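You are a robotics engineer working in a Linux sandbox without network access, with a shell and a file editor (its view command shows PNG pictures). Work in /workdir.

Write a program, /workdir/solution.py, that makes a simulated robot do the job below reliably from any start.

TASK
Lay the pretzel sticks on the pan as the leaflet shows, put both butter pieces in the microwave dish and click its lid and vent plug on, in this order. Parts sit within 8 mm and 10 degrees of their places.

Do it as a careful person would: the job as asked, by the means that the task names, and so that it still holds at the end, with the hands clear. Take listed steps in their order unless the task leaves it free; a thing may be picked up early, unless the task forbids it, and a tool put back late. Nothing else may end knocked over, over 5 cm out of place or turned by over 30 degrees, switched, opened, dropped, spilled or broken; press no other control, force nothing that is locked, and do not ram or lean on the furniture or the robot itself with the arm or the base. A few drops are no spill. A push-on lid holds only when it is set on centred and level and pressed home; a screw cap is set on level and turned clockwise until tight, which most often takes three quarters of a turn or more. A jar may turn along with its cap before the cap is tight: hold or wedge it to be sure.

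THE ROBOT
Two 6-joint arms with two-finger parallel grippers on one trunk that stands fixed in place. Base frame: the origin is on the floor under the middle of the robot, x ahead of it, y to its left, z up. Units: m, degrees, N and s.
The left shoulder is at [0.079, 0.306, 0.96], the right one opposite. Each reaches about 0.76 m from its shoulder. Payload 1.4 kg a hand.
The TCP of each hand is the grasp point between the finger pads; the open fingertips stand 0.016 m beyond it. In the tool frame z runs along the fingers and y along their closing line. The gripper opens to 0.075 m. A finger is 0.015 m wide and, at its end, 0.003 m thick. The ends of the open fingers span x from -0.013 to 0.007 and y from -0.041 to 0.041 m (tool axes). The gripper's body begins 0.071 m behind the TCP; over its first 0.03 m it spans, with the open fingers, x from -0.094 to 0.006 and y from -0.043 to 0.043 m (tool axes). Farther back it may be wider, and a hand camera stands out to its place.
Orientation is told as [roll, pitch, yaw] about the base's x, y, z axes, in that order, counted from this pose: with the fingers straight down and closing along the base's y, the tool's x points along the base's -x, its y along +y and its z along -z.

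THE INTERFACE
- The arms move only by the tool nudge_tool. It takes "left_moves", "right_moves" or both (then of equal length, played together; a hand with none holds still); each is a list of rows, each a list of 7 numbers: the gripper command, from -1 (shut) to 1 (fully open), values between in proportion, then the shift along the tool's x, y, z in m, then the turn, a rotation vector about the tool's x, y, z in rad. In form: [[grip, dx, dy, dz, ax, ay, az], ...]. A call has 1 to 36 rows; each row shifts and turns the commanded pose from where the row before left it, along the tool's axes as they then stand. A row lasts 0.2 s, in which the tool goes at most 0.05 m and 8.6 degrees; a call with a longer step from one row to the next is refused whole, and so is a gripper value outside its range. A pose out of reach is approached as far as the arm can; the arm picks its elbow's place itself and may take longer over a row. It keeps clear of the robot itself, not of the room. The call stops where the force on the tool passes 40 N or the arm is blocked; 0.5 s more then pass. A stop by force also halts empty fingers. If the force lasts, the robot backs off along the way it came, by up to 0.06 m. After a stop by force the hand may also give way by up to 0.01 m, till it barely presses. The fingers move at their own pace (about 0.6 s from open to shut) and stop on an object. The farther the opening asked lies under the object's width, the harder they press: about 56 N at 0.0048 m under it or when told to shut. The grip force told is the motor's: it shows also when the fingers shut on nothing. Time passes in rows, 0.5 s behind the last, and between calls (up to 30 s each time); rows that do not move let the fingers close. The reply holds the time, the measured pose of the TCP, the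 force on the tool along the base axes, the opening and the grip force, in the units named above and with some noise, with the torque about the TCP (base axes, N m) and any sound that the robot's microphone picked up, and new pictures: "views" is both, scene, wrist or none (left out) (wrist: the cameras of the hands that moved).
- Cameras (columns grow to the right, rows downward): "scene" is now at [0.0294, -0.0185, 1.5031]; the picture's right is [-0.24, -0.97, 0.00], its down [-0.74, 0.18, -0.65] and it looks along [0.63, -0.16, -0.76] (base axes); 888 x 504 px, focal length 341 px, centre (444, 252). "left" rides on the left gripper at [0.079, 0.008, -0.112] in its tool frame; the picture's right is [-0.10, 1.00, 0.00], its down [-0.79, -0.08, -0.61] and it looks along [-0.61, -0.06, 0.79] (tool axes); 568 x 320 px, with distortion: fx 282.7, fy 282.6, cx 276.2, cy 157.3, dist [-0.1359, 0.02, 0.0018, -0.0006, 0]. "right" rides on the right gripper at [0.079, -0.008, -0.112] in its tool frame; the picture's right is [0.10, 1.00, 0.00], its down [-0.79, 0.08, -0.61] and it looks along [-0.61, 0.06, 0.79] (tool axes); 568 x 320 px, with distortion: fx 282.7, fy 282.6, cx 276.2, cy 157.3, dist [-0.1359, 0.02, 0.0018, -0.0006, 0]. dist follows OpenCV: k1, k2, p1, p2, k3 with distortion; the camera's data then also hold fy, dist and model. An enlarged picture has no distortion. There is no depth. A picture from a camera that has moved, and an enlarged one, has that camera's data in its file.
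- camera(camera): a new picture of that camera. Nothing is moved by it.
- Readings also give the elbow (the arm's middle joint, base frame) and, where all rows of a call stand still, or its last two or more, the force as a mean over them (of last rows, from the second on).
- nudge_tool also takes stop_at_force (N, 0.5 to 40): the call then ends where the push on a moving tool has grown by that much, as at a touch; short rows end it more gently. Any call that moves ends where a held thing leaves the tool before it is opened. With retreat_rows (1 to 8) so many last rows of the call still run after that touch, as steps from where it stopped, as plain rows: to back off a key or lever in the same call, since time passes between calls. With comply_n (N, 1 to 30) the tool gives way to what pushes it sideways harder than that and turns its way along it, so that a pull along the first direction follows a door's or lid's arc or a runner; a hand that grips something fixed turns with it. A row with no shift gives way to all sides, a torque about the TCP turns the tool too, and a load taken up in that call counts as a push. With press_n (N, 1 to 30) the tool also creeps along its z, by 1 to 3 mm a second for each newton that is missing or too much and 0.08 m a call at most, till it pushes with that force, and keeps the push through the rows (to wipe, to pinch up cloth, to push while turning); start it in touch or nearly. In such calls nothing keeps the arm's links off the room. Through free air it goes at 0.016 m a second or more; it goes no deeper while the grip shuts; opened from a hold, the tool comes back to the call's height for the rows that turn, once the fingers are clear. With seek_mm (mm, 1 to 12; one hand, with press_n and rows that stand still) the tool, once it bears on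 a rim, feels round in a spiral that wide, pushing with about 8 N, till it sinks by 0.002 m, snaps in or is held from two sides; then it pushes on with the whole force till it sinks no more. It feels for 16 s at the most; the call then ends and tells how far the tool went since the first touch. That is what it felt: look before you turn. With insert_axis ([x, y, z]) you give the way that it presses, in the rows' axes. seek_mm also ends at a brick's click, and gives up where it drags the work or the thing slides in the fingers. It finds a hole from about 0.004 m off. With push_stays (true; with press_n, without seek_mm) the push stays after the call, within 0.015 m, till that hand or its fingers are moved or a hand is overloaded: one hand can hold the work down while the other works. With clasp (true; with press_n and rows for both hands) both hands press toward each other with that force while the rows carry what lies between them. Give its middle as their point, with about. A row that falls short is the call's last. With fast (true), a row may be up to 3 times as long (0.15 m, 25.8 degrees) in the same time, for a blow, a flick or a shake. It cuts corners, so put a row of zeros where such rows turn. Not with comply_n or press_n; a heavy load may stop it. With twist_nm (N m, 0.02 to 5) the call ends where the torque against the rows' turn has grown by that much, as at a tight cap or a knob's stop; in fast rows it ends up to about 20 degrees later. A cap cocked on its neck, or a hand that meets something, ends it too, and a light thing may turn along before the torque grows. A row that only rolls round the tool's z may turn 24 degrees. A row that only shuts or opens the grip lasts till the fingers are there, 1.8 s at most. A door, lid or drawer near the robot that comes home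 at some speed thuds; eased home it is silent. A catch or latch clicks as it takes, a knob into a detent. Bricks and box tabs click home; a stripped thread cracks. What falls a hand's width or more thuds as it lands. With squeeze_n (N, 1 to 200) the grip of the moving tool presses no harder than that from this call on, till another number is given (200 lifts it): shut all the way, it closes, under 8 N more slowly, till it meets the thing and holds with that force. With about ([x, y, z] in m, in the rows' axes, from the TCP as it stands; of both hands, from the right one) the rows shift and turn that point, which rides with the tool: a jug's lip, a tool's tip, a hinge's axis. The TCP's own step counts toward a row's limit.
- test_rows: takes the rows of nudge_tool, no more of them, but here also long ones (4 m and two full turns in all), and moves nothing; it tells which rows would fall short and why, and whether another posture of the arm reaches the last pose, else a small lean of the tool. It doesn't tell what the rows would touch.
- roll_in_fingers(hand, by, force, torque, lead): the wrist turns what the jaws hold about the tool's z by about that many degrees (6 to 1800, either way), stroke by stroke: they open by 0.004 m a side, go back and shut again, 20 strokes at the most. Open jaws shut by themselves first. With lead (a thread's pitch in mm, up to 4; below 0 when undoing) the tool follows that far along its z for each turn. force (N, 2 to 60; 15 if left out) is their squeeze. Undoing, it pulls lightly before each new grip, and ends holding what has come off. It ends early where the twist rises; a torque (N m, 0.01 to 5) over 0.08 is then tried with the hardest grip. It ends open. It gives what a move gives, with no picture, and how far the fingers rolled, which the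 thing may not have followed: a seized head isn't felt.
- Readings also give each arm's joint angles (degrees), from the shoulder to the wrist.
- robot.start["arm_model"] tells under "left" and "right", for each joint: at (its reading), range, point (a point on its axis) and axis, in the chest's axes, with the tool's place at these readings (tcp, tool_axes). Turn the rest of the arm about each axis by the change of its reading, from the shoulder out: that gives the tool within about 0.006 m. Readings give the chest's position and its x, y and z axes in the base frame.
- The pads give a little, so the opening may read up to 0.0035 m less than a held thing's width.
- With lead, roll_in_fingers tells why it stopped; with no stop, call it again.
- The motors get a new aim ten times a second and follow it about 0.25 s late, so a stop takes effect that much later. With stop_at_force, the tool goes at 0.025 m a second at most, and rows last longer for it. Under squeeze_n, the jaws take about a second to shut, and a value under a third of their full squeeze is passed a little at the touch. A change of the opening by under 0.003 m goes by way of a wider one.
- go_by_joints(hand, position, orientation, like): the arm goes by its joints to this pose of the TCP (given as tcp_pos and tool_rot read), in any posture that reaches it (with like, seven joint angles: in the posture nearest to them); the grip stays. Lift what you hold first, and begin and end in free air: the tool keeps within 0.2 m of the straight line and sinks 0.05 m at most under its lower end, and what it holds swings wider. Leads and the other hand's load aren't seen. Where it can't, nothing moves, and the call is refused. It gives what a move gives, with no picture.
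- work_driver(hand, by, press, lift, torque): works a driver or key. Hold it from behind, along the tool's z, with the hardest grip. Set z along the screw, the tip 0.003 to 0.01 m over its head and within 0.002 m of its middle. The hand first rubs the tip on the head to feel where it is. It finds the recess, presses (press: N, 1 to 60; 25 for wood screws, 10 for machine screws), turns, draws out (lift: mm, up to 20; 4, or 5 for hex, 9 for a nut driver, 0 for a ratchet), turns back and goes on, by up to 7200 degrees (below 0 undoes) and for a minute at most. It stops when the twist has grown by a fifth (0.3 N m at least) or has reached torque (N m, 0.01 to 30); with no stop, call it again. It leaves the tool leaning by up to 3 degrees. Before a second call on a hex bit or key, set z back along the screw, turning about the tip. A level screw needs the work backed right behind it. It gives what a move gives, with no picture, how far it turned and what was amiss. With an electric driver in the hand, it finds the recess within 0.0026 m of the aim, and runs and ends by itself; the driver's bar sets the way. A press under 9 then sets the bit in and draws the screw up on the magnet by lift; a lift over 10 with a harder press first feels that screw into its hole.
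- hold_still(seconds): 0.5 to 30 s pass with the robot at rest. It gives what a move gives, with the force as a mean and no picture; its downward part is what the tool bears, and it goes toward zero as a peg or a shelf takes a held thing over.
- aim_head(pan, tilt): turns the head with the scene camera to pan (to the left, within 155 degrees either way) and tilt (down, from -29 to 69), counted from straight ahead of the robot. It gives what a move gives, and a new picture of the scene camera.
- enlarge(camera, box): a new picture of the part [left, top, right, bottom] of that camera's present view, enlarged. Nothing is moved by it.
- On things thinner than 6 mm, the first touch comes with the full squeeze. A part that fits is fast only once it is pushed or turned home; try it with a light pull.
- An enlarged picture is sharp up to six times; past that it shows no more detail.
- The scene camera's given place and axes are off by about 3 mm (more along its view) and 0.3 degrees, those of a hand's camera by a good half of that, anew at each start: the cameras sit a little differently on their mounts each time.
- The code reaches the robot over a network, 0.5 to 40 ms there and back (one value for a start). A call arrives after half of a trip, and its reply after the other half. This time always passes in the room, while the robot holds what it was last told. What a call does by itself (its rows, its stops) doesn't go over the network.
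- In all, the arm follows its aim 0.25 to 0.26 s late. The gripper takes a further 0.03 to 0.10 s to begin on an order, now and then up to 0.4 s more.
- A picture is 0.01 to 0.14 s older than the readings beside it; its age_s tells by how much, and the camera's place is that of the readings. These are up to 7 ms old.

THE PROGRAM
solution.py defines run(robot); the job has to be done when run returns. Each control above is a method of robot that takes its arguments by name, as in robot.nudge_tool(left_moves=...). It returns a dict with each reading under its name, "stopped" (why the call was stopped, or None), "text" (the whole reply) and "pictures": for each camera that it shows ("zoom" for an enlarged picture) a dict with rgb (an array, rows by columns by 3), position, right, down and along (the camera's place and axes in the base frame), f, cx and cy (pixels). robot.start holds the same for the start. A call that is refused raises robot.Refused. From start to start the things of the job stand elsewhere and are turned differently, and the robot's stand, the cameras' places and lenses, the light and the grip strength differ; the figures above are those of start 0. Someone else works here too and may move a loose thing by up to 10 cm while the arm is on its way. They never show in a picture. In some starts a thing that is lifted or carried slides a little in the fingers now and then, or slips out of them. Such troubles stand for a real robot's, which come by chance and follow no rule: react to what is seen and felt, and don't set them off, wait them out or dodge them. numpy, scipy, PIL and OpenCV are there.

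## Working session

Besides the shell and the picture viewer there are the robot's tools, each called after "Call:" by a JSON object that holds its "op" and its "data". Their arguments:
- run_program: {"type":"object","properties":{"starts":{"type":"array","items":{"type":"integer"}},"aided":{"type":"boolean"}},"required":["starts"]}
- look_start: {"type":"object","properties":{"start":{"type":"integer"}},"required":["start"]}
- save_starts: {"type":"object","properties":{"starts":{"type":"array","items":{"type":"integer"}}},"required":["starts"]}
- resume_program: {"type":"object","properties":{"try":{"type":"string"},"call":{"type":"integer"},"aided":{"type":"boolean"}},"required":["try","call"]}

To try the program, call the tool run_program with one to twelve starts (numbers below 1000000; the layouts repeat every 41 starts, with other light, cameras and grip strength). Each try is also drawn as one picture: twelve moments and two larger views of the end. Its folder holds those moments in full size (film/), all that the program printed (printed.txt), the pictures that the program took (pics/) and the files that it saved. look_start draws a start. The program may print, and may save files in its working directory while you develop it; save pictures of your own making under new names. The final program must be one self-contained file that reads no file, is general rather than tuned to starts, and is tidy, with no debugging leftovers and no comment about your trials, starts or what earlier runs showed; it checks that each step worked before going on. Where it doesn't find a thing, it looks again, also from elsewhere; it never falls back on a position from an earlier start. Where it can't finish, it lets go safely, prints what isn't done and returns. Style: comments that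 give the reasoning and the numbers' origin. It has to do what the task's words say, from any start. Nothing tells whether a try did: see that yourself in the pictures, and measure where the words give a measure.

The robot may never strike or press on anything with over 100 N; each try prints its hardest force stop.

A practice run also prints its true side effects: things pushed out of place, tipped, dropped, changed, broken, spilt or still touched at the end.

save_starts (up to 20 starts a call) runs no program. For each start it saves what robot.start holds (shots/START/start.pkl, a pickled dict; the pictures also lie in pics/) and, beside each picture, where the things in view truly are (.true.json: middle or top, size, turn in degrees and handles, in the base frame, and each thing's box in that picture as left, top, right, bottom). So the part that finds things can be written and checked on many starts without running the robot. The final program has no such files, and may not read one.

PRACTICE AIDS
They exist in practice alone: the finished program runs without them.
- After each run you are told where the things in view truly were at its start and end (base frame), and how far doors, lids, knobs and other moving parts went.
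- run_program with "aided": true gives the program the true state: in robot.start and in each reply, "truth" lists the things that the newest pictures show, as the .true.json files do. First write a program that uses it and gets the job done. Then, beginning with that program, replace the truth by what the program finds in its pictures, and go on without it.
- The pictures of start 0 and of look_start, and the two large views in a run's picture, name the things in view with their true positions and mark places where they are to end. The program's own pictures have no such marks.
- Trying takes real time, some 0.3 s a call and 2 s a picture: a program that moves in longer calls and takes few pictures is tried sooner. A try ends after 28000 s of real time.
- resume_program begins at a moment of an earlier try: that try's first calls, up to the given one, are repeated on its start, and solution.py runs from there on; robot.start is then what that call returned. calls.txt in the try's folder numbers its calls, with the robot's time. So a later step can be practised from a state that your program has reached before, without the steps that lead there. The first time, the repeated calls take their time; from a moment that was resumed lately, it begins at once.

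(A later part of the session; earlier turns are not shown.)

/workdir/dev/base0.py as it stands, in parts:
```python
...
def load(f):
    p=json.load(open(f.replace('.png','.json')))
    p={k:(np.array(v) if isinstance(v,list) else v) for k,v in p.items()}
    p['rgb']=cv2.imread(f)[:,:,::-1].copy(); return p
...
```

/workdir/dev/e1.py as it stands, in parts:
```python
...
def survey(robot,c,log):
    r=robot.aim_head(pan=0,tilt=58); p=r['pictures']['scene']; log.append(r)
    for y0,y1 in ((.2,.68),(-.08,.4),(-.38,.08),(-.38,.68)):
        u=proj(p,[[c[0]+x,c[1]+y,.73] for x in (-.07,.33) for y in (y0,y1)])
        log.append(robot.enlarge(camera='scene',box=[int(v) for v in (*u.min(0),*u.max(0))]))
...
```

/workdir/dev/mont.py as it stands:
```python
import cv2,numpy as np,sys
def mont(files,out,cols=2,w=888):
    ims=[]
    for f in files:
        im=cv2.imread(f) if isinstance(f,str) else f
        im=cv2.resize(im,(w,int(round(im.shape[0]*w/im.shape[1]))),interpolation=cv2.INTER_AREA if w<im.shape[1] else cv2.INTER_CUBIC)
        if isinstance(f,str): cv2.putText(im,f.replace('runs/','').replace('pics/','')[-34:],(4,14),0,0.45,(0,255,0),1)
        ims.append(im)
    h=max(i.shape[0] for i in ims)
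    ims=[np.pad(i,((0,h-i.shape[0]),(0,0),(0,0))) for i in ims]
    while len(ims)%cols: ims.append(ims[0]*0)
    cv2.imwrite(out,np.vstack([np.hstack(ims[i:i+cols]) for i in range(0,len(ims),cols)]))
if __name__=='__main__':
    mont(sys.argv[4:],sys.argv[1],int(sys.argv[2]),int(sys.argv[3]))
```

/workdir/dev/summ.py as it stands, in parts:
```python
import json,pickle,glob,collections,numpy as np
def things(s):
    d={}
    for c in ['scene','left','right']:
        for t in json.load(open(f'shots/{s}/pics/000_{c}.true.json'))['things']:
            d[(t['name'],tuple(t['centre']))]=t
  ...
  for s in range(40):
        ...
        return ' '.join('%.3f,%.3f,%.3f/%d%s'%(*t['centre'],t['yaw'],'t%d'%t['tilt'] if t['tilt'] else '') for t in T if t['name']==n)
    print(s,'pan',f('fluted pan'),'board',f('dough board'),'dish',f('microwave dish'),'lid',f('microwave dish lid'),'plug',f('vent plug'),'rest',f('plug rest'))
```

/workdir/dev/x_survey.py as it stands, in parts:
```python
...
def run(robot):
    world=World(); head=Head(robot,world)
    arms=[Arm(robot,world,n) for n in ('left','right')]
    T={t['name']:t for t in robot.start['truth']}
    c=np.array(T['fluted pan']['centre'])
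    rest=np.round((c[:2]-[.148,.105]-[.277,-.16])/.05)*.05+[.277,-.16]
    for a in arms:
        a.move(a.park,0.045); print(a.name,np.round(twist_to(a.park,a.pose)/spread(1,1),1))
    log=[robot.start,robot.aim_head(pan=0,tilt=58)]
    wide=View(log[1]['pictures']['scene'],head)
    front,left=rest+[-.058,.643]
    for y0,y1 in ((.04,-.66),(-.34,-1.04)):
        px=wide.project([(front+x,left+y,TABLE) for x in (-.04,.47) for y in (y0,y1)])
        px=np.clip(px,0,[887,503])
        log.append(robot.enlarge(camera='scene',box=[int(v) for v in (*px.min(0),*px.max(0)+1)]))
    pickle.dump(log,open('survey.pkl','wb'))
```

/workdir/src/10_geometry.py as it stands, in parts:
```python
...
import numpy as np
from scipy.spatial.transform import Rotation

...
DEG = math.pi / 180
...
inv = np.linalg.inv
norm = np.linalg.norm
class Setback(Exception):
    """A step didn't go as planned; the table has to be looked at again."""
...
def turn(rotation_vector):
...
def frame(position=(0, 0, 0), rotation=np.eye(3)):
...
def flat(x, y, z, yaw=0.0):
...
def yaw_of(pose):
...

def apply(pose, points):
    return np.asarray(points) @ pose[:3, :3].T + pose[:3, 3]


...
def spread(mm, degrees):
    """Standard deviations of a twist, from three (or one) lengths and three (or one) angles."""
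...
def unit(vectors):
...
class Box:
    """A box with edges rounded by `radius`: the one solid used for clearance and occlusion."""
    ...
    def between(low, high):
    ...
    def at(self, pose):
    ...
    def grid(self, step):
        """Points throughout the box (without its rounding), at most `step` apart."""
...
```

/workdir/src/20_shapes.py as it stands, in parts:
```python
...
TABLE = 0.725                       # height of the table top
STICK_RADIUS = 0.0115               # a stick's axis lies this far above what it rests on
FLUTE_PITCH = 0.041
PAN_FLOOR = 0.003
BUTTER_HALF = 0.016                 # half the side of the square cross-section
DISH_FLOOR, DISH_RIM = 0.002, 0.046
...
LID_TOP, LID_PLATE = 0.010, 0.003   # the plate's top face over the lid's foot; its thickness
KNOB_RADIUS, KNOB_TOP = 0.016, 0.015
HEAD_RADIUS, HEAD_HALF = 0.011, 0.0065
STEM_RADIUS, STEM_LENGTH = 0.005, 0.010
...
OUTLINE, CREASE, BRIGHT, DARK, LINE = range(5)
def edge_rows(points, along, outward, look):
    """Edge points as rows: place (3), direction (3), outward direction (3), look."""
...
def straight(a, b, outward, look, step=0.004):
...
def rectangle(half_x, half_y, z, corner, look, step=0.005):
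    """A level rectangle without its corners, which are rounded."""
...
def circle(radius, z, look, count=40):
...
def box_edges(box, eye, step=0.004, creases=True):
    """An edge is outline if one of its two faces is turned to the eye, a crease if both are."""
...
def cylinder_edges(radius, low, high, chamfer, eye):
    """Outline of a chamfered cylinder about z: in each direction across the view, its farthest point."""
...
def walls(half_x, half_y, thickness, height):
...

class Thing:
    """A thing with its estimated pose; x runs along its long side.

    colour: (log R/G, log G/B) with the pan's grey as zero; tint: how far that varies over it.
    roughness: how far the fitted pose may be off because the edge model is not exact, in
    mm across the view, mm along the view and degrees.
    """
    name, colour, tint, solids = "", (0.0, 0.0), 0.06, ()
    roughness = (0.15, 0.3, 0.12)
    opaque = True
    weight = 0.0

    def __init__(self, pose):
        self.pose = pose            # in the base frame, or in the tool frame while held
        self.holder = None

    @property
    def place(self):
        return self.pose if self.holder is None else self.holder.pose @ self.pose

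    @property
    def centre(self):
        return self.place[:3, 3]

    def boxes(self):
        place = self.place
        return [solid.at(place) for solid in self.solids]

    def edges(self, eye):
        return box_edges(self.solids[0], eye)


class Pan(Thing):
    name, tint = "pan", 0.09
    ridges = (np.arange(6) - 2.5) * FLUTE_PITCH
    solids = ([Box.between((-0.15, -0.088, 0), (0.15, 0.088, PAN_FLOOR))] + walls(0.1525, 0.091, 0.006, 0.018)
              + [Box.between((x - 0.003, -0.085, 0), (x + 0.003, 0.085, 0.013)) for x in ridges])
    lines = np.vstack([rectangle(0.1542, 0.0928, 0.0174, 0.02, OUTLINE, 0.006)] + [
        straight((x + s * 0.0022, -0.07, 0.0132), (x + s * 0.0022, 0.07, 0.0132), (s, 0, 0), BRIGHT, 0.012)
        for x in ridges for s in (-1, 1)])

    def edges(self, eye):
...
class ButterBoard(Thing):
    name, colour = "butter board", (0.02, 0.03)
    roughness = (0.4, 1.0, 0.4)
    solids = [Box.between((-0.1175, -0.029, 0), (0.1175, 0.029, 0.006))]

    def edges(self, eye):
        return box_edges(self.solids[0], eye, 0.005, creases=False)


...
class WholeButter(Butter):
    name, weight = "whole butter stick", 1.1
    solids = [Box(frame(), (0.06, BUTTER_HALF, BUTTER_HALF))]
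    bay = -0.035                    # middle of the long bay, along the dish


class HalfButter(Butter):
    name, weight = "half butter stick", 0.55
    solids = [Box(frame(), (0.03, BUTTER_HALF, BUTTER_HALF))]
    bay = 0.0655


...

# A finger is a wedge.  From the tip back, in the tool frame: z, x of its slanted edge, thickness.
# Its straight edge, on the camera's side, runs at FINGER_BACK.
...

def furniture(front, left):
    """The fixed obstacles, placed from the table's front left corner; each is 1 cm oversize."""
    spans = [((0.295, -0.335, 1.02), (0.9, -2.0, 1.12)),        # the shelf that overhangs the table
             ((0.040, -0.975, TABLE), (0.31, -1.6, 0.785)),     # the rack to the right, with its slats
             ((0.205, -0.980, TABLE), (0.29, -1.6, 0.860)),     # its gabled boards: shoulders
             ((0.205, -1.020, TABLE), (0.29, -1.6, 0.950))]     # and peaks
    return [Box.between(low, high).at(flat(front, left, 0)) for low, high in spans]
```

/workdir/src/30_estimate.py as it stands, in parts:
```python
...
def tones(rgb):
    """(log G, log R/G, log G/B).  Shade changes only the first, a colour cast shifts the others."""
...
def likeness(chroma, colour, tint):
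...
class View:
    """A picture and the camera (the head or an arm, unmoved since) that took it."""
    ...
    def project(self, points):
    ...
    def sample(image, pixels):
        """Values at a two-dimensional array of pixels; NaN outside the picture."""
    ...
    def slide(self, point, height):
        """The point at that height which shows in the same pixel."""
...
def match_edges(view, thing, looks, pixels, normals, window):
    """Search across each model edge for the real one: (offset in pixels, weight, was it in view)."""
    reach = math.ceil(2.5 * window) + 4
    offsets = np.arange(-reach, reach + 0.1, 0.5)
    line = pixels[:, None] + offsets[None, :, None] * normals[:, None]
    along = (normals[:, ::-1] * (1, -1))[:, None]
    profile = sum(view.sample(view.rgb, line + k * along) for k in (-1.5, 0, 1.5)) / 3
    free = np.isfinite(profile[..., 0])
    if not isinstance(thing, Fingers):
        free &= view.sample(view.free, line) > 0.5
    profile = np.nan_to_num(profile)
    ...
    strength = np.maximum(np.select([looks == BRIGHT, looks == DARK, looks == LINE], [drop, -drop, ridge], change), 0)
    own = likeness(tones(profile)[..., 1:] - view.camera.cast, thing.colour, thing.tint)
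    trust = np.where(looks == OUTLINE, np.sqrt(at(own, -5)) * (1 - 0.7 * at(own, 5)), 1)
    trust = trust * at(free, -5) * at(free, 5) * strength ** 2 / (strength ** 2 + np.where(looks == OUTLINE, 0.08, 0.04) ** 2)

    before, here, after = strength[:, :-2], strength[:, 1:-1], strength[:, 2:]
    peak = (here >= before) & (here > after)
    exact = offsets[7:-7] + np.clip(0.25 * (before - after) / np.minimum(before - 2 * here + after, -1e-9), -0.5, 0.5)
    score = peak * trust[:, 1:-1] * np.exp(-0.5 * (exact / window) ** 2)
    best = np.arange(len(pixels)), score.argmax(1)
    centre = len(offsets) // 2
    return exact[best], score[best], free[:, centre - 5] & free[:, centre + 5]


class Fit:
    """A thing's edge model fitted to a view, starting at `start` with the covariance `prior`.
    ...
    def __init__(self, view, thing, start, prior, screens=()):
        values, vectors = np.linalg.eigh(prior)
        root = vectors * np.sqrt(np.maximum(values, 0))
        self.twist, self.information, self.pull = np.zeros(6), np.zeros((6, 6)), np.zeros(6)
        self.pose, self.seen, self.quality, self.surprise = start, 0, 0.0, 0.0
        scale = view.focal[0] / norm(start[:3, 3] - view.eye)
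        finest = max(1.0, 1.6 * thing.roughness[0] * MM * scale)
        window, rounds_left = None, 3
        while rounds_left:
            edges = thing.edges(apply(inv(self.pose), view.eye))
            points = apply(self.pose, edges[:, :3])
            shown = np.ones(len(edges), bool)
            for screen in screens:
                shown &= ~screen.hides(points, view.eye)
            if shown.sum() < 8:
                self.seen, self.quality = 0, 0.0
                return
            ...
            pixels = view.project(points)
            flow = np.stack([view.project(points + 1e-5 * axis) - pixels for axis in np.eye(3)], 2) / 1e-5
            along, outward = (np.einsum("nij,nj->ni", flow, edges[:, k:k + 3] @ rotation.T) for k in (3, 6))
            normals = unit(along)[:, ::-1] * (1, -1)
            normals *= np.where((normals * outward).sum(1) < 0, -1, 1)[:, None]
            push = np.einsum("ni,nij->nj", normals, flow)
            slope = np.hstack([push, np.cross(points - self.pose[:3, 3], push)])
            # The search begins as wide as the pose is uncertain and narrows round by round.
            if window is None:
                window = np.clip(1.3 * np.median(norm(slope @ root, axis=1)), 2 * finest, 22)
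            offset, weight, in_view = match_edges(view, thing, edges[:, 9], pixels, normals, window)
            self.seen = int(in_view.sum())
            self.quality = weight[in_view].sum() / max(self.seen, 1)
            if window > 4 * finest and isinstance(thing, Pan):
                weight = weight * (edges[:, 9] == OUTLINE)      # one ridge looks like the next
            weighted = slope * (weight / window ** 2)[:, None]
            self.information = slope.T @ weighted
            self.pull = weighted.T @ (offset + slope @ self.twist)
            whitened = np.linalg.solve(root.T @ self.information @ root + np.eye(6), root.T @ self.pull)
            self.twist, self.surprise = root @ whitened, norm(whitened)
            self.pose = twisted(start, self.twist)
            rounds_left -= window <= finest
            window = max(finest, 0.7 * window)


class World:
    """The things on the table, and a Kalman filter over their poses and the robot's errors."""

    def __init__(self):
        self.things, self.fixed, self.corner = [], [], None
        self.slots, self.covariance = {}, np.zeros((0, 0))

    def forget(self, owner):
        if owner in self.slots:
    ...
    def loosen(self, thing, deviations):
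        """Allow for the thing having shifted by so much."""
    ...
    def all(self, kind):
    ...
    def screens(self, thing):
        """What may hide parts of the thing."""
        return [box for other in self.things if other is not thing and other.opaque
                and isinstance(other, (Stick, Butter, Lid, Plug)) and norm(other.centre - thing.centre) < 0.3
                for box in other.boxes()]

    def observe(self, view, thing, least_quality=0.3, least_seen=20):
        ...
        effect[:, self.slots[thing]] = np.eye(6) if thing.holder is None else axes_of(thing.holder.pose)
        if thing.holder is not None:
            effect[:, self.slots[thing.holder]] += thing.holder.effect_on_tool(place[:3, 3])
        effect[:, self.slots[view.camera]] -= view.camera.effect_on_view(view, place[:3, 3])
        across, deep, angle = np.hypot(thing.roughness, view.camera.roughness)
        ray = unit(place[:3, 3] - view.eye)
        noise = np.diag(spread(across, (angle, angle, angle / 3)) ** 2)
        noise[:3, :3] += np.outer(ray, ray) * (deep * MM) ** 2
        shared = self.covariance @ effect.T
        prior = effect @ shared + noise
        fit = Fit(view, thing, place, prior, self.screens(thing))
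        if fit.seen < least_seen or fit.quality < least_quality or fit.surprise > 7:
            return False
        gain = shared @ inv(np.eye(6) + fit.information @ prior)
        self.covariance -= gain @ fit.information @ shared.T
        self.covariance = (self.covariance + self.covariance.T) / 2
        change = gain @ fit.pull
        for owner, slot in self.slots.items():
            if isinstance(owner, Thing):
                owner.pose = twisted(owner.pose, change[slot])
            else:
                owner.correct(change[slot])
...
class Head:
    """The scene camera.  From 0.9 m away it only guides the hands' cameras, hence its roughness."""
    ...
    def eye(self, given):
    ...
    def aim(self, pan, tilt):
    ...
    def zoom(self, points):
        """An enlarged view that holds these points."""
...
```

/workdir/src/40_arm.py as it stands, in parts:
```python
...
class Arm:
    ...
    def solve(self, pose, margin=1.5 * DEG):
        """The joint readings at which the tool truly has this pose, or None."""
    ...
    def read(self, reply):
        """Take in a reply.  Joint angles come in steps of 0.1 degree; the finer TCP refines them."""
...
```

```bash
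cd /workdir && cat > dev/lib.py <<'E'
"""offline helpers: exec the sources, fake robot"""
import sys,glob,pickle,json,time,os
sys.path.insert(0,'/workdir/dev')
for f in sorted(glob.glob('/workdir/src/*.py')): exec(compile(open(f).read(),f,'exec'),globals())
from mont import mont
from summ import things as true_things
np.set_printoptions(precision=3,suppress=True,linewidth=200)
class FakeRobot:
    class Refused(Exception): pass
    def __init__(s,log): s.start=log[0]; s.log=log; s.k=0
    def aim_head(s,**k): return s.log[1]
    def enlarge(s,**k): s.k+=1; return s.log[2+(s.k-1)%2]
KINDS={'fluted pan':Pan,'salted pretzel stick':SaltedStick,'rye pretzel stick':RyeStick,'microwave dish':Dish,'whole butter stick':WholeButter,'half butter stick':HalfButter,'microwave dish lid':Lid,'vent plug':Plug,'plug rest':PlugRest,'butter board':ButterBoard,'dough board':DoughBoard}
def draw(view,things,scale=1):
    im=np.clip(view.rgb,0,255).astype(np.uint8)[:,:,::-1].copy()
    im=cv2.resize(im,None,fx=scale,fy=scale,interpolation=cv2.INTER_CUBIC)
    for t in things:
        e=t.edges(apply(inv(t.place),view.eye))
        for u,v in (view.project(apply(t.place,e[:,:3]))+.5)*scale-.5:
            if abs(u)<5000 and abs(v)<5000: cv2.circle(im,(int(round(u)),int(round(v))),1 if scale>1 else 0,(0,0,255),-1)
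    return im
E
cat > dev/t1.py <<'E'
exec(open('/workdir/dev/lib.py').read())
out=[]
for s in (25,32,34,30,5,28):
    log=pickle.load(open(f'runs/009_start{s}/survey.pkl','rb'))
    w=World(); h=Head(FakeRobot(log),w)
    rest=np.array([t['centre'] for t in true_things(s) if t['name']=='plug rest'][0][:2]); front,left=rest+[-.058,.643]
    xs=np.arange(front+.5,front-.05,-.00125); ys=np.arange(left+.05,left-1.06,-.00125)
    P=np.stack([*np.meshgrid(xs,ys,indexing='ij'),np.full((len(xs),len(ys)),TABLE)],-1)
    ims=[]
    for r in log[2:]:
        v=View(r['pictures']['zoom'],h); ims.append(v.sample(v.rgb,v.project(P))); print(v.focal)
    im=np.nan_to_num(np.where(np.isfinite(ims[0]),ims[0],ims[1])).astype(np.uint8)[:,:,::-1].copy()
    cv2.putText(im,str(s),(5,430),0,.7,(0,255,0),2); out.append(im)
mont(out,'/tmp/m.png',2,888)
E
python3 dev/t1.py | tr '\n' ' '
```

```text
[926.1 926.1] [926.1 926.1] [993.2 993.2] [993.2 993.2] [1026.8 1026.8] [1026.8 1026.8] [1062.3 1062.3] [1058.3 1058.3] [961.5 961.5] [961.5 961.5] [993.5 993.5] [997. 997.] 
```

View /tmp/m.png

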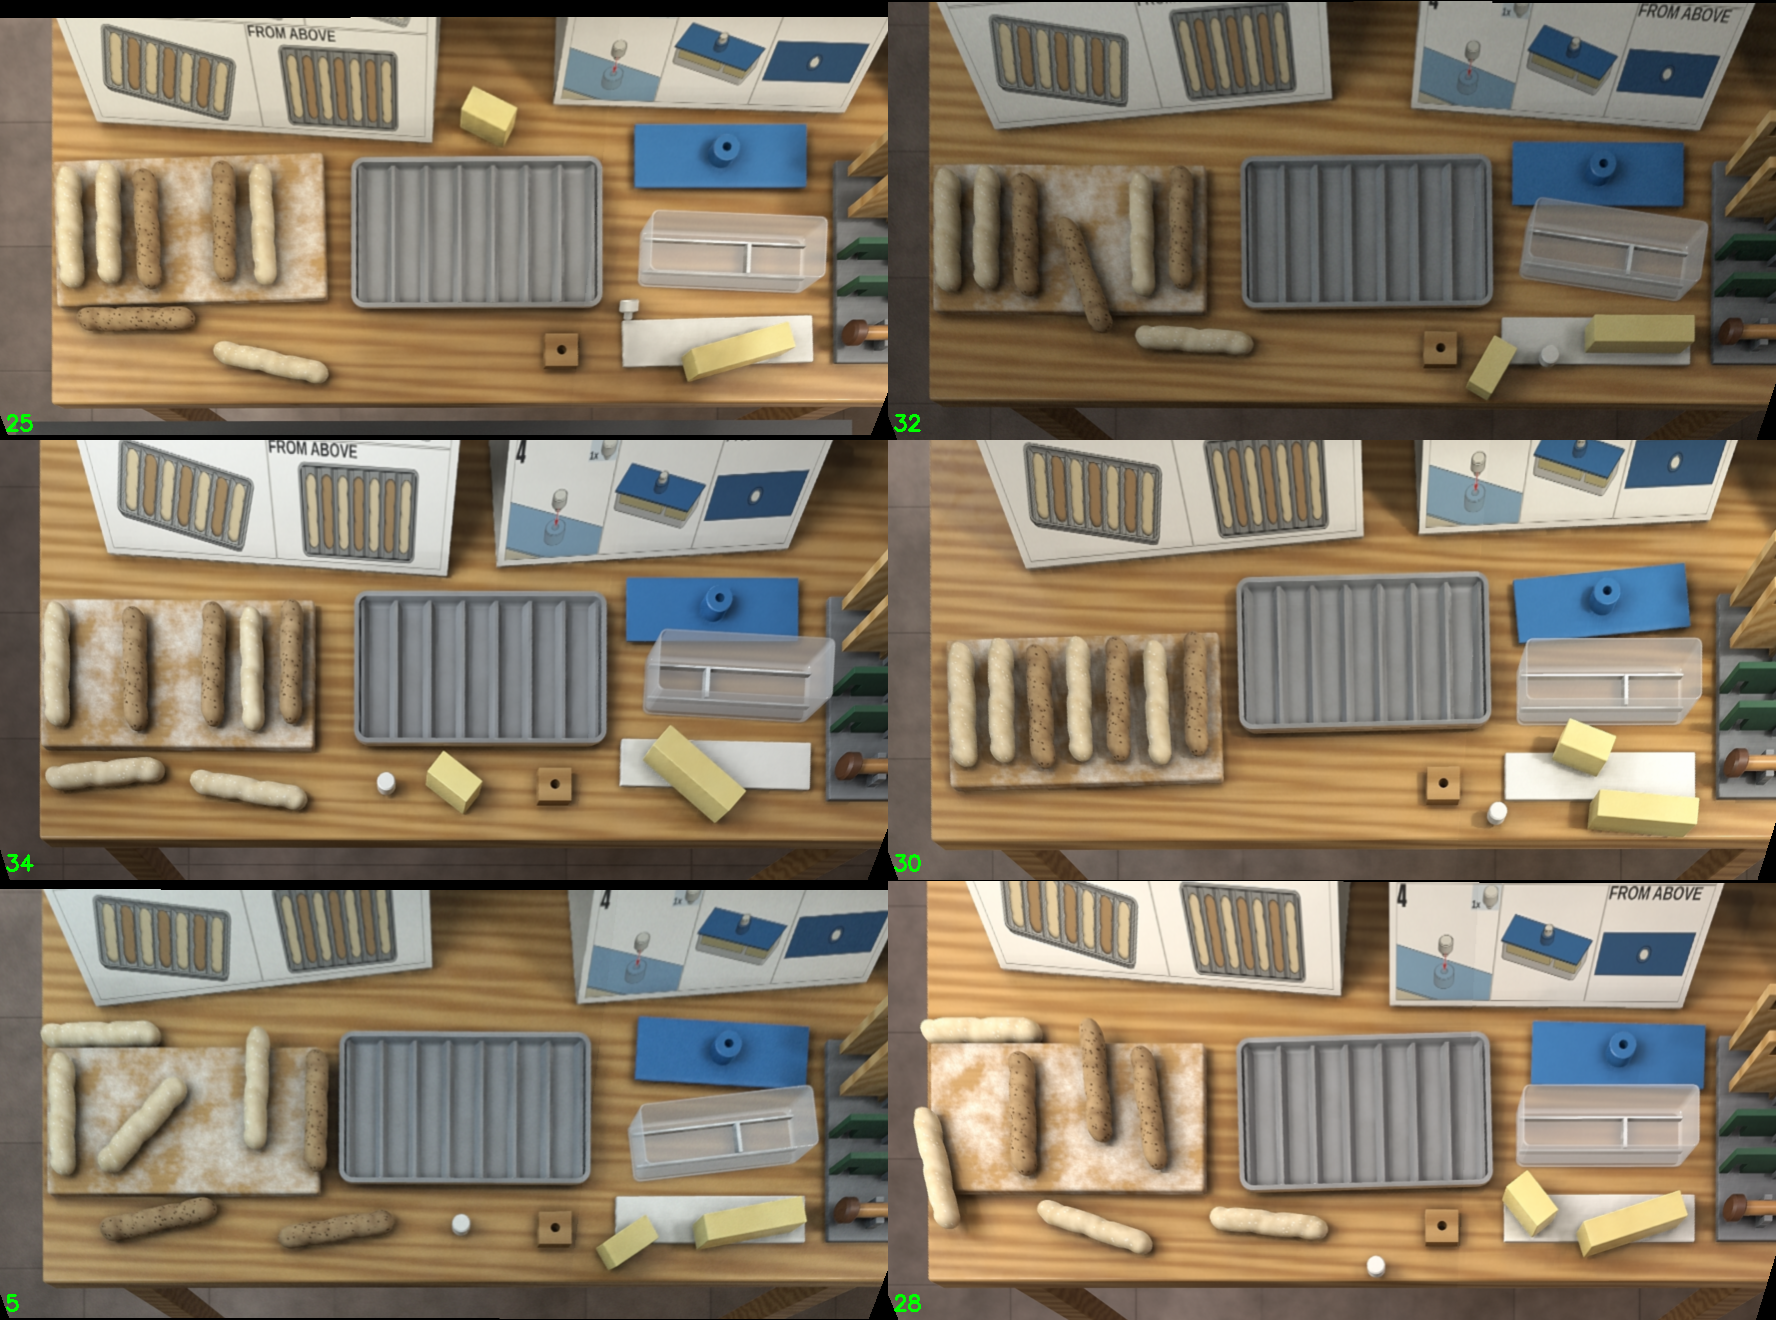

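```bash
cd /workdir && python3 - <<'E'
import re
p='src/20_shapes.py'; s=open(p).read()
a=s.index('class Thing:'); b=s.index('# A finger is a wedge.')
new='''class Thing:
    """A thing with its estimated pose; x runs along its long side.

    colour: (log R/G, log G/B) with the pan's grey as zero; tint: how far that varies over it.
    face: its top as a rounded rectangle: half length, half width, corner radius, z.
    foot: how far its origin lies above what it rests on.
    period: the turn about z after which it looks and serves the same.
    roughness: how far a fitted pose may be off because the edge model is not exact, in
    mm across the view, mm along the view and degrees.
    """
    name, count, solids, opaque = "", 1, (), True
    colour, tint = (0.0, 0.0), 0.06
    foot, period = 0.0, math.pi
    roughness = (0.15, 0.3, 0.12)

    def __init__(self, pose):
        self.pose = pose            # in the base frame, or in the tool frame while held
        self.holder = None

    @property
    def place(self):
        return self.pose if self.holder is None else self.holder.pose @ self.pose

    @property
    def centre(self):
        return self.place[:3, 3]

    def boxes(self):
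        place = self.place
        return [solid.at(place) for solid in self.solids]

    def edges(self, eye):
        return box_edges(self.solids[0], eye)

    def off(self, pose):
        """How far it is from that pose: (distance, angle)."""
        local = inv(pose) @ self.place
        yaw = (yaw_of(local) + self.period / 2) % self.period - self.period / 2
        return norm(local[:3, 3]), math.hypot(yaw, tilt_of(local))


class Pan(Thing):
    name, tint, face = "pan", 0.09, (0.154, 0.093, 0.016, 0.0174)
    ridges = (np.arange(8) - 3.5) * FLUTE_PITCH
    solids = ([Box.between((-0.15, -0.088, 0), (0.15, 0.088, PAN_FLOOR))] + walls(0.1525, 0.091, 0.006, 0.018)
              + [Box.between((x - 0.0025, -0.085, 0), (x + 0.0025, 0.085, 0.013)) for x in ridges])
    lines = np.vstack([rectangle(0.1542, 0.0928, 0.0174, 0.02, OUTLINE, 0.006)] + [
        straight((x + s * 0.0022, -0.07, 0.0132), (x + s * 0.0022, 0.07, 0.0132), (s, 0, 0), BRIGHT, 0.012)
        for x in ridges[1:-1] for s in (-1, 1)])

    def edges(self, eye):
        return self.lines

    @staticmethod
    def flute(number):
        """Pose, on the pan, of a stick that lies in flute 0 to 6."""
        return flat((number - 3) * FLUTE_PITCH, 0, PAN_FLOOR + STICK_RADIUS, math.pi / 2)


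class Dish(Thing):
    name, colour, tint, opaque = "dish", (0.09, 0.13), 0.09, False
    face, roughness = (0.1023, 0.0353, 0.007, DISH_RIM), (0.25, 0.6, 0.25)
    solids = [Box.between((-0.103, -0.036, 0), (0.103, 0.036, DISH_FLOOR))] + walls(0.103, 0.036, 0.002, DISH_RIM)
    rim = rectangle(0.1023, 0.0353, DISH_RIM - 0.0004, 0.008, LINE, 0.004)

    def edges(self, eye):
        foot = rectangle(0.1025, 0.0355, 0.001, 0.008, OUTLINE)
        foot = foot[((eye - foot[:, :3]) * foot[:, 6:9]).sum(1) > 0]
        return np.vstack([self.rim, foot])


class DoughBoard(Thing):
    name, colour, tint = "dough board", (0.11, 0.17), 0.13
    face, roughness = (0.1675, 0.09, 0.003, 0.014), (0.6, 1.5, 0.4)
    solids = [Box.between((-0.1675, -0.09, 0), (0.1675, 0.09, 0.014))]

    def edges(self, eye):
        return rectangle(0.167, 0.0895, 0.0135, 0.008, BRIGHT, 0.007)


class ButterBoard(Thing):
    name, colour = "butter board", (0.02, 0.03)
    face, roughness = (0.1175, 0.029, 0.001, 0.006), (0.4, 1.0, 0.4)
    solids = [Box.between((-0.1175, -0.029, 0), (0.1175, 0.029, 0.006))]

    def edges(self, eye):
        return box_edges(self.solids[0], eye, 0.005, creases=False)


class Part(Thing):
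    """A thing to be picked up.

    sole: points on its underside.  width: between the fingers.  squeeze, weight: N.
    grip_zone: the fingers' lowest corner goes down to the first z; the part ends at the second.
    offsets: how far from the middle, along x, it may be gripped.
    leans: by what angles about x the fingers may be off square to it as they take it or let go.
    """
    offsets, leans, weight = (0.0,), (0.0,), 0.0


def sole(half_x, half_y, z):
    return Box(frame((0, 0, z)), (half_x, half_y, 0)).grid(0.002)


class Stick(Part):
    """A rope of dough: round, but lumpy by about a millimetre."""
    face, foot, roughness = (0.0725, 0.0135, 0.013, 0.0), STICK_RADIUS, (0.7, 6.0, 2.0)
    solids, sole = [Box(frame(), (0.060, 0, 0), 0.0125)], sole(0.062, 0.002, -STICK_RADIUS)
    width, squeeze, weight, grip_zone = 0.024, 14, 0.5, (-0.007, 0.005)
    offsets, leans = np.arange(-3, 4) * 0.015, np.arange(-2, 3) * 8 * DEG

    def edges(self, eye):
        half, radius = self.solids[0].half[0], self.solids[0].radius
        across = unit(np.cross(eye, (1, 0, 0)))
        angles, rows = np.linspace(-1.3, 1.3, 11), []
        for s in (-1, 1):
            end = np.array([s * half, 0, 0])
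            rows.append(straight(s * radius * across - end, s * radius * across + end, s * across, OUTLINE))
            view = unit(eye - end)
            outward = np.outer(np.cos(angles), s * np.cross(across, view)) + np.outer(np.sin(angles), across)
            rows.append(edge_rows(end + radius * outward, np.cross(view, outward), outward, OUTLINE))
        return np.vstack(rows)

    def off(self, pose):
        local = inv(pose) @ self.place
        return norm(local[:3, 3]), math.acos(min(1, abs(local[0, 0])))


class SaltedStick(Stick):
    name, count, colour, flutes = "salted stick", 4, (0.09, 0.19), (0, 2, 4, 6)


class RyeStick(Stick):
    name, count, colour, flutes = "rye stick", 3, (0.19, 0.29), (1, 3, 5)


class Butter(Part):
    colour, tint = (0.09, 0.38), 0.08
    foot, roughness = BUTTER_HALF, (0.25, 1.0, 0.5)
    width, squeeze, grip_zone, leans = 2 * BUTTER_HALF, 20, (-0.002, BUTTER_HALF), np.arange(-2, 3) * 3 * DEG


class WholeButter(Butter):
    name, weight, face = "whole butter stick", 1.1, (0.06, BUTTER_HALF, 0.001, BUTTER_HALF)
    solids, sole = [Box(frame(), (0.06, BUTTER_HALF, BUTTER_HALF))], sole(0.059, 0.015, -BUTTER_HALF)
    offsets = np.arange(-2, 3) * 0.015
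    bay = flat(-0.035, 0, DISH_FLOOR + BUTTER_HALF)     # its pose in the dish


class HalfButter(Butter):
    name, weight, face = "half butter stick", 0.55, (0.03, BUTTER_HALF, 0.001, BUTTER_HALF)
    solids, sole = [Box(frame(), (0.03, BUTTER_HALF, BUTTER_HALF))], sole(0.029, 0.015, -BUTTER_HALF)
    offsets = np.arange(-1, 2) * 0.015
    bay = flat(0.0655, 0, DISH_FLOOR + BUTTER_HALF)


class Lid(Part):
    """The origin is the middle of the plate's top face, under the knob."""
    name, colour, tint = "lid", (-0.6, -0.36), 0.25
    face, foot, sole = (0.106, 0.039, 0.001, 0.0), LID_TOP, sole(0.106, 0.039, -LID_TOP)
    plate = Box.between((-0.106, -0.039, -LID_PLATE), (0.106, 0.039, 0))
    solids = [plate, Box.between((-0.098, -0.031, -LID_TOP), (0.098, 0.031, 0)),
              Box.between((-0.0125, -0.0125, 0), (0.0125, 0.0125, KNOB_TOP))]
    width, squeeze, weight, grip_zone = 2 * KNOB_RADIUS, 40, 0.5, (0.0025, KNOB_TOP)
    home = flat(0, 0, DISH_RIM + LID_PLATE)             # its pose on the dish

    def edges(self, eye):
        return np.vstack([box_edges(self.plate, eye, creases=False), circle(0.0055, KNOB_TOP, DARK, 24)])


class Plug(Part):
    """The origin is the middle of the head; the stem points along -z."""
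    name, colour, tint = "vent plug", (0.02, 0.05), 0.07
    face, foot, period = (HEAD_RADIUS, HEAD_RADIUS, HEAD_RADIUS, HEAD_HALF), HEAD_HALF + STEM_LENGTH, 15 * DEG
    roughness = (0.15, 1.5, 2.0)
    solids = [Box(frame(), (0.004, 0.004, 0), HEAD_HALF),
              Box(frame((0, 0, -HEAD_HALF - STEM_LENGTH / 2)), (0, 0, 0), STEM_RADIUS)]
    sole = sole(0.002, 0.002, -foot)
    width, squeeze, grip_zone = 2 * HEAD_RADIUS, 30, (-0.0045, HEAD_HALF)
    home = flat(0, 0, KNOB_TOP + HEAD_HALF)             # its pose on the lid

    def edges(self, eye):
        head = cylinder_edges(HEAD_RADIUS, -HEAD_HALF, HEAD_HALF, 0.0012, eye)
        stem = cylinder_edges(STEM_RADIUS, -self.foot, -HEAD_HALF, 0.0012, eye)

        def covered(rows, radius, low, high):
            ray = unit(rows[:, :3] - eye)
            points = rows[:, None, :3] + np.linspace(-0.03, 0.03, 61)[None, :, None] * ray[:, None]
            return ((norm(points[..., :2], axis=2) < radius + 0.0005)
                    & (points[..., 2] > low - 0.0005) & (points[..., 2] < high + 0.0005)).any(1)

        return np.vstack([head[~covered(head, STEM_RADIUS, -self.foot, -HEAD_HALF)],
                          stem[~covered(stem, HEAD_RADIUS, -HEAD_HALF, HEAD_HALF)]])

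    def off(self, pose):
        local = inv(pose) @ self.place
        return norm(local[:3, 3]), tilt_of(local)


'''
s=s[:a]+new+s[b:]
a=s.index('def furniture')
s=s[:a]+'''def furniture(corner):
    """The fixed obstacles, placed from the table's front left corner; the tall ones are 1 cm oversize."""
    spans = [((0.0, 0.0, 0.6), (0.8, -2.0, TABLE)),             # the table
             ((0.035, -0.620, TABLE), (0.081, -0.666, 0.738)),  # the plug's rest, which is fixed to it
             ((0.295, -0.335, 1.02), (0.9, -2.0, 1.12)),        # the shelf that overhangs it
             ((0.040, -0.980, TABLE), (0.31, -1.6, 0.775)),     # the rack to the right, with its slats
             ((0.205, -0.980, TABLE), (0.29, -1.6, 0.860)),     # its gabled boards: shoulders
             ((0.205, -1.020, TABLE), (0.29, -1.6, 0.950))]     # and peaks
    return [Box.between(low, high).at(flat(*corner, 0)) for low, high in spans]
'''
open(p,'w').write(s)
p='src/10_geometry.py'; s=open(p).read()
s=s.replace('''def apply(pose''','''def tilt_of(pose):
    return math.acos(np.clip(pose[2, 2], -1, 1))


def apply(pose''').replace('from scipy.spatial.transform','from scipy.optimize import linprog\nfrom scipy.spatial.transform')
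open(p,'w').write(s)

p='src/30_estimate.py'; s=open(p).read()
s=s.replace('''    reach = math.ceil(2.5 * window) + 4''','''    reach = math.ceil(2.5 * window.max()) + 4''')
s=s.replace('np.exp(-0.5 * (exact / window) ** 2)','np.exp(-0.5 * (exact / window[:, None]) ** 2)')
s=s.replace('''        window, rounds_left = None, 3
        while rounds_left:''','''        widest, rounds_left = 22.0, 3
        while rounds_left:''')
s=s.replace('''            if window is None:
                window = np.clip(1.3 * np.median(norm(slope @ root, axis=1)), 2 * finest, 22)
''','''            window = np.minimum(np.maximum(1.3 * norm(slope @ root, axis=1), 2 * finest), widest)
''')
s=s.replace("if window > 4 * finest and isinstance","if window.max() > 4 * finest and isinstance")
s=s.replace('''            rounds_left -= window <= finest
            window = max(finest, 0.7 * window)
''','''            rounds_left -= widest <= finest
            widest = max(finest, 0.7 * window.max())

    def evidence(self, prior):
        """Log likelihood of the fit under that covariance, but for a constant."""
        blend = np.eye(6) + self.information @ prior
        return 0.5 * (self.pull @ prior @ np.linalg.solve(blend, self.pull) - np.linalg.slogdet(blend)[1])
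''')
s=s.replace('''        return [box for other in self.things if other is not thing and other.opaque
                and isinstance(other, (Stick, Butter, Lid, Plug)) and norm(other.centre - thing.centre) < 0.3
                for box in other.boxes()]''','''        return [box for other in self.all(Part) if other is not thing and norm(other.centre - thing.centre) < 0.3
                for box in other.boxes()]''')
s=s.replace('''        shared = self.covariance @ effect.T
        prior = effect @ shared + noise
        fit = Fit(view, thing, place, prior, self.screens(thing))
        if fit.seen < least_seen or fit.quality < least_quality or fit.surprise > 7:
            return False
''','''        prior = effect @ self.covariance @ effect.T + noise
        # The thing may have been nudged, or have slid in the fingers; the fit tells whether it has.
        slack = NUDGED if thing.holder is None else SLID * isinstance(thing, Part)
        shift = effect[:, self.slots[thing]] * slack
        wider = prior + shift @ shift.T
        fit = Fit(view, thing, place, wider, self.screens(thing))
        if fit.seen < least_seen or fit.quality < least_quality or fit.surprise > 5:
            return False
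        if fit.evidence(wider) > fit.evidence(prior) + 2:
            self.loosen(thing, slack)
            prior = wider
        shared = self.covariance @ effect.T
''')
s=s.replace('''class World:''','''NUDGED = spread((3, 3, 0), (0, 0, 2))       # on the table
SLID = spread((5, 0, 4), (0, 6, 0))         # between the pads, in the tool frame


class World:''')
open(p,'w').write(s)
s=open('src/20_shapes.py').read()
s=s.replace('name, count, solids, opaque = "", 1, (), True','name, count, solids = "", 1, ()').replace('name, colour, tint, opaque = "dish", (0.09, 0.13), 0.09, False','name, colour, tint = "dish", (0.09, 0.13), 0.09')
open('src/20_shapes.py','w').write(s)
E
cat > src/50_survey.py <<'E'
# ---------------------------------------------------------------------------------------------
# Finding the things with the head camera
# ---------------------------------------------------------------------------------------------

WOOD = (0.25, 0.41)                 # the table's colour
TABLE_DEPTH, TABLE_WIDTH = 0.47, 1.04   # of the part that this job uses, from the front left corner


def blur(image, sigma):
    return cv2.GaussianBlur(np.asarray(image, np.float32), (0, 0), sigma)


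def level_grid(xs, ys):
    return np.stack(np.meshgrid(xs, ys, [TABLE], indexing="ij"), -1)[:, :, 0]


def find_corner(view):
    """(x, y) of the table's front left corner: where the wood ends towards the robot and to the left."""
    xs, ys = np.arange(0.1, 0.9, 0.002), np.arange(-0.3, 0.9, 0.002)
    tone = tones(np.nan_to_num(view.sample(view.rgb, view.project(level_grid(xs, ys)))))
    wood = likeness(tone[..., 1:], WOOD, 0.15) > 0.5
    rows = np.flatnonzero(wood[:, ys < 0.3].mean(1) > 0.5)
    if not len(rows):
        raise Setback("the table is not to be seen")
    # The top's front face shows too, for about 1 cm; it is darker than the top.
    strip = slice(rows[0], rows[0] + 14)
    front = rows[0] + 2 + np.diff(np.median(tone[strip][:, ys < 0.3, 0], axis=1))[1:].argmax()
    columns = np.flatnonzero(wood[front:front + 30].mean(0) > 0.3)
    return np.array([xs[front], ys[columns[-1]]])


def ground_under(points, supports):
    """Height of the topmost solid at each point's x and y."""
    heights = np.full(len(points), TABLE)
    for box in supports:
        inside = box.distance(np.c_[points[:, :2], np.full(len(points), box.pose[2, 3])]) <= 0
        heights[inside] = np.maximum(heights[inside], box.pose[2, 3] + box.half[2] + box.radius)
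    return heights


def resting(kind, x, y, yaw, supports):
    """The pose in which a part comes to rest there: its sole on the lowest plane that clears the ground."""
    ground = ground_under(apply(flat(x, y, 0, yaw), kind.sole), supports)
    height, rise_x, rise_y = ground.max(), 0, 0
    if np.ptp(ground) > 0:
        plane = np.c_[np.ones(len(ground)), kind.sole[:, :2]]
        sideways = 0.3 if issubclass(kind, (Butter, Lid)) else 0
        limits = [(0, 2), (-0.5, 0.5) if kind is not Plug else (0, 0), (-sideways, sideways)]
        height, rise_x, rise_y = linprog([1, 0, 0], A_ub=-plane, b_ub=-ground, bounds=limits).x
    return flat(x, y, height + kind.foot, yaw) @ frame(rotation=turn((rise_y, -rise_x, 0)))


class Chart:
    """The table as from above: enlarged views, resampled on its plane."""
    step = 0.0018

    def __init__(self, head, corner):
        self.views = [head.zoom(apply(flat(*corner, TABLE), [(x, y, 0) for x in (-0.04, TABLE_DEPTH) for y in ys]))
                      for ys in ((0.04, -0.66), (-0.34, -TABLE_WIDTH))]
        self.points = level_grid(corner[0] + np.arange(-0.04, TABLE_DEPTH, self.step),
                                 corner[1] + np.arange(-TABLE_WIDTH, 0.04, self.step))
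        left, right = (view.sample(view.rgb, view.project(self.points)) for view in self.views)
        tone = tones(np.nan_to_num(np.where(np.isfinite(left), left, right)))
        # The wood is the measure of the camera's colour cast and of the uneven light.
        head.cast = np.median(tone[likeness(tone[..., 1:], WOOD, 0.08) > 0.5][:, 1:], axis=0) - WOOD
        self.chroma = blur(tone[..., 1:] - head.cast, 0.7)
        wood = likeness(self.chroma, WOOD, 0.04) + 1e-4
        self.light = tone[..., 0] - blur(tone[..., 0] * wood, 0.07 / self.step) / blur(wood, 0.07 / self.step)
        # Edges by their direction, as twice its angle, so that clutter averages out.
        slopes = np.gradient(tone * (1, 2, 2), axis=(0, 1))
        doubled = ((slopes[0] + 1j * slopes[1]) ** 2).sum(2)
        self.edges = doubled / (np.abs(doubled) + 0.06 ** 2)
        self.open = np.ones(wood.shape, np.float32)     # where nothing has been found yet
        self.leaflets = self.find_leaflets(corner)

    def find_leaflets(self, corner):
        """Boxes for the cards that stand at the back, leaning away by 15 degrees or more."""
        paper = np.uint8((likeness(self.chroma, (0.01, 0.03), 0.07) > 0.5) & (self.points[..., 0] > corner[0] + 0.3))
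        outlines = cv2.findContours(paper, cv2.RETR_EXTERNAL, cv2.CHAIN_APPROX_NONE)[0]
        boxes = []
        for outline in outlines:
            if cv2.contourArea(cv2.convexHull(outline)) * self.step ** 2 < 0.01 or outline[..., 1].max() < len(paper) - 9:
                continue
            cv2.fillConvexPoly(self.open, cv2.convexHull(outline), 0)
            hull = cv2.approxPolyDP(cv2.convexHull(outline), 3, True)[:, 0]
            corners = self.points[hull[:, 1], hull[:, 0]]
            sides = [(a, b) for a, b in zip(corners, np.roll(corners, 1, 0)) if abs(a[1] - b[1]) > 0.15]
            a, b = sorted(min(sides, key=lambda side: side[0][0] + side[1][0]), key=lambda end: end[1])
            foot = flat(*(a + b) / 2, math.atan2(a[0] - b[0], b[1] - a[1])) @ frame(rotation=turn((0, 15 * DEG, 0)))
            boxes.append(Box.between((0, -norm(b - a) / 2, 0), (0.1, norm(b - a) / 2, 0.28)).at(foot))
        return boxes

    def view_of(self, point):
        return self.views[int(point[1] < self.points[0, :, 1].mean())]

    def leads(self, kind):
        """Likely places of the kind's top face, by its colour and outline: (score, point on the table, yaw)."""
        half_x, half_y, radius, height = kind.face
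        above = self.views[0].eye[2] - TABLE
        step = self.step * (above - kind.foot - height) / above
        ticks = np.arange(-int(half_x / step) - 12, int(half_x / step) + 13) * step
        plane = ticks[:, None] + 1j * ticks[None, :]
        own = likeness(self.chroma, kind.colour, kind.tint) * self.open
        if kind in (Plug, ButterBoard):
            own *= np.clip(self.light / 0.3, 0, 1)      # white, not the pan's grey
        # Parts lie any way round; the pan, dish and boards stand roughly along the table.
        turns = (0, math.pi) if issubclass(kind, Part) else (60 * DEG, 120 * DEG)
        yaws = np.arange(*turns, 0.007 / half_x) if half_x > radius else [0.0]

        def correlate(image, kernel):
            return cv2.filter2D(np.float32(image), -1, np.float32(kernel), borderType=cv2.BORDER_CONSTANT)

        scores = []
        for yaw in yaws:
            local = plane * np.exp(-1j * yaw)
            shape = Box(frame(), (half_x - radius, half_y - radius, 1), radius)
            distance = shape.distance(np.stack([local.real, local.imag, 0 * local.real], -1))
            slopes = np.gradient(distance / step)
            ring = np.exp(-0.5 * (distance / 0.002) ** 2)
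            ring = ring * (slopes[0] + 1j * slopes[1]) ** 2 / ring.sum()
            inside = distance < -0.002
            outline = correlate(self.edges.real, ring.real) + correlate(self.edges.imag, ring.imag)
            scores.append(outline * correlate(own, inside / inside.sum()))
        best, which = np.max(scores, 0), np.argmax(scores, 0)
        peaks = np.argwhere(best == cv2.dilate(best, np.ones((9, 9))))
        peaks = sorted(map(tuple, peaks), key=lambda peak: -best[peak])[:3 + 2 * kind.count]
        return [(best[peak], self.points[peak], yaws[which[peak]]) for peak in peaks]

    def lay(self, kind, point, height, yaw, supports):
        """The resting pose in which the point at that height over the thing's origin shows at `point`."""
        view = self.view_of(point)
        if not issubclass(kind, Part):
            return flat(*view.slide(point, TABLE + height)[:2], TABLE, yaw)
        z = TABLE + 0.1
        while True:     # down the line of sight, until the part would lie there
            pose = resting(kind, *view.slide(point, z + height)[:2], yaw, supports)
            if pose[2, 3] > z - 0.0005:
                return pose
            z = max(pose[2, 3], z - 0.004 - (z - pose[2, 3]) / 3)

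    def claim(self, thing):
        """Close the thing's outline to further finds."""
        view = self.view_of(thing.centre)
        outline = apply(thing.pose, thing.edges(apply(inv(thing.pose), view.eye))[:, :3])
        cells = [(view.slide(point, TABLE) - self.points[0, 0])[1::-1] / self.step for point in outline]
        cv2.fillConvexPoly(self.open, cv2.convexHull(np.int32(np.round(cells))), 0)

    def colour_match(self, thing):
        """How much of the thing's top has its colour and isn't claimed by another."""
        half_x, half_y, _, height = thing.face
        view = self.view_of(thing.centre)
        top = apply(thing.pose, Box(frame((0, 0, height)), (half_x - 0.005, half_y - 0.006, 0)).grid(half_y / 3))
        cells = np.array([[(view.slide(point, TABLE) - self.points[0, 0])[1::-1] / self.step for point in top]])
        own = likeness(view.sample(self.chroma, cells), thing.colour, thing.tint)
        return np.nan_to_num(own * view.sample(self.open, cells)).mean()

    def find(self, kind, others):
        """The things of one kind; `others` are those found before, on which they may lie."""
        supports = [box for other in others if not isinstance(other, (Stick, Butter)) for box in other.boxes()]
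        guesses = []
        for _, point, yaw in self.leads(kind):
            thing = kind(self.lay(kind, point, kind.face[3], yaw, supports))
            view = self.view_of(thing.centre)
            for _ in range(2):
                fit = Fit(view, thing, thing.pose, np.diag(spread((3, 3, 0), (0, 0, 3)) ** 2))
                thing.pose = self.lay(kind, fit.pose[:3, 3], 0, yaw_of(fit.pose), supports)
            guesses.append((fit.quality, thing))
        found = []
        while guesses and len(found) < kind.count:
            quality, thing = max(guesses, key=lambda guess: guess[0] * self.colour_match(guess[1]))
            thing.score = (quality, self.colour_match(thing))
            guesses.remove((quality, thing))
            found.append(thing)
            if issubclass(kind, Part):
                self.claim(thing)
        self.rest = max([(q * self.colour_match(t), q) for q, t in guesses if all(t.off(f.pose)[0] > 0.004 for f in found)] + [(0, 0)])
        return found
E
cat > dev/t2.py <<'E'
exec(open('/workdir/dev/lib.py').read())
out=[]
for s in map(int,sys.argv[1:]):
    log=pickle.load(open(f'runs/009_start{s}/survey.pkl','rb'))
    w=World(); h=Head(FakeRobot(log),w); h.aim(0,58)
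    T=true_things(s)
    rest=np.array([t['centre'] for t in T if t['name']=='plug rest'][0][:2])
    t0=time.time()
    c=find_corner(h.wide); ch=Chart(h,c)
    found=[]; line=''
    for kind in (Pan,DoughBoard,ButterBoard,Dish,Lid,WholeButter,HalfButter,SaltedStick,RyeStick,Plug):
        new=ch.find(kind,found); found+=new
        line+='\n  %-11s'%kind.__name__
        for t in new:
            tr=min([x for x in T if KINDS.get(x['name']) is kind],key=lambda x:norm(x['centre']-t.centre))
            d=(t.centre-tr['centre'])*1e3
            if kind is Pan: d0=d*(1,1,0)
            d-=d0+(0,0,{Pan:-9,DoughBoard:-7,ButterBoard:-3,Dish:-23,Lid:-2.5,Plug:5}.get(kind,0))
            line+=' q%.2f c%.2f [%.0f %.0f %.0f|%.0f t%.0f/%d]'%(*t.score,*d,(yaw_of(t.pose)/DEG-tr['yaw']+90)%180-90,tilt_of(t.pose)/DEG,tr['tilt'])
        line+=' next %.2f(q%.2f)'%ch.rest
    print(s,'corner',(c-rest-[-.058,.643])*1e3-d0[:2],'cast',h.cast,len(ch.leaflets),'%.1fs'%(time.time()-t0),line)
    out+=[draw(v,found) for v in ch.views]
mont(out,'/tmp/m.png',2,888)
E
python3 dev/t2.py 32 28 14
```

```text
Traceback (most recent call last):
  File "/workdir/dev/t2.py", line 1, in <module>
    exec(open('/workdir/dev/lib.py').read())
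    ~~~~^^^^^^^^^^^^^^^^^^^^^^^^^^^^^^^^^^^^
  File "<string>", line 13, in <module>
NameError: name 'PlugRest' is not defined
```

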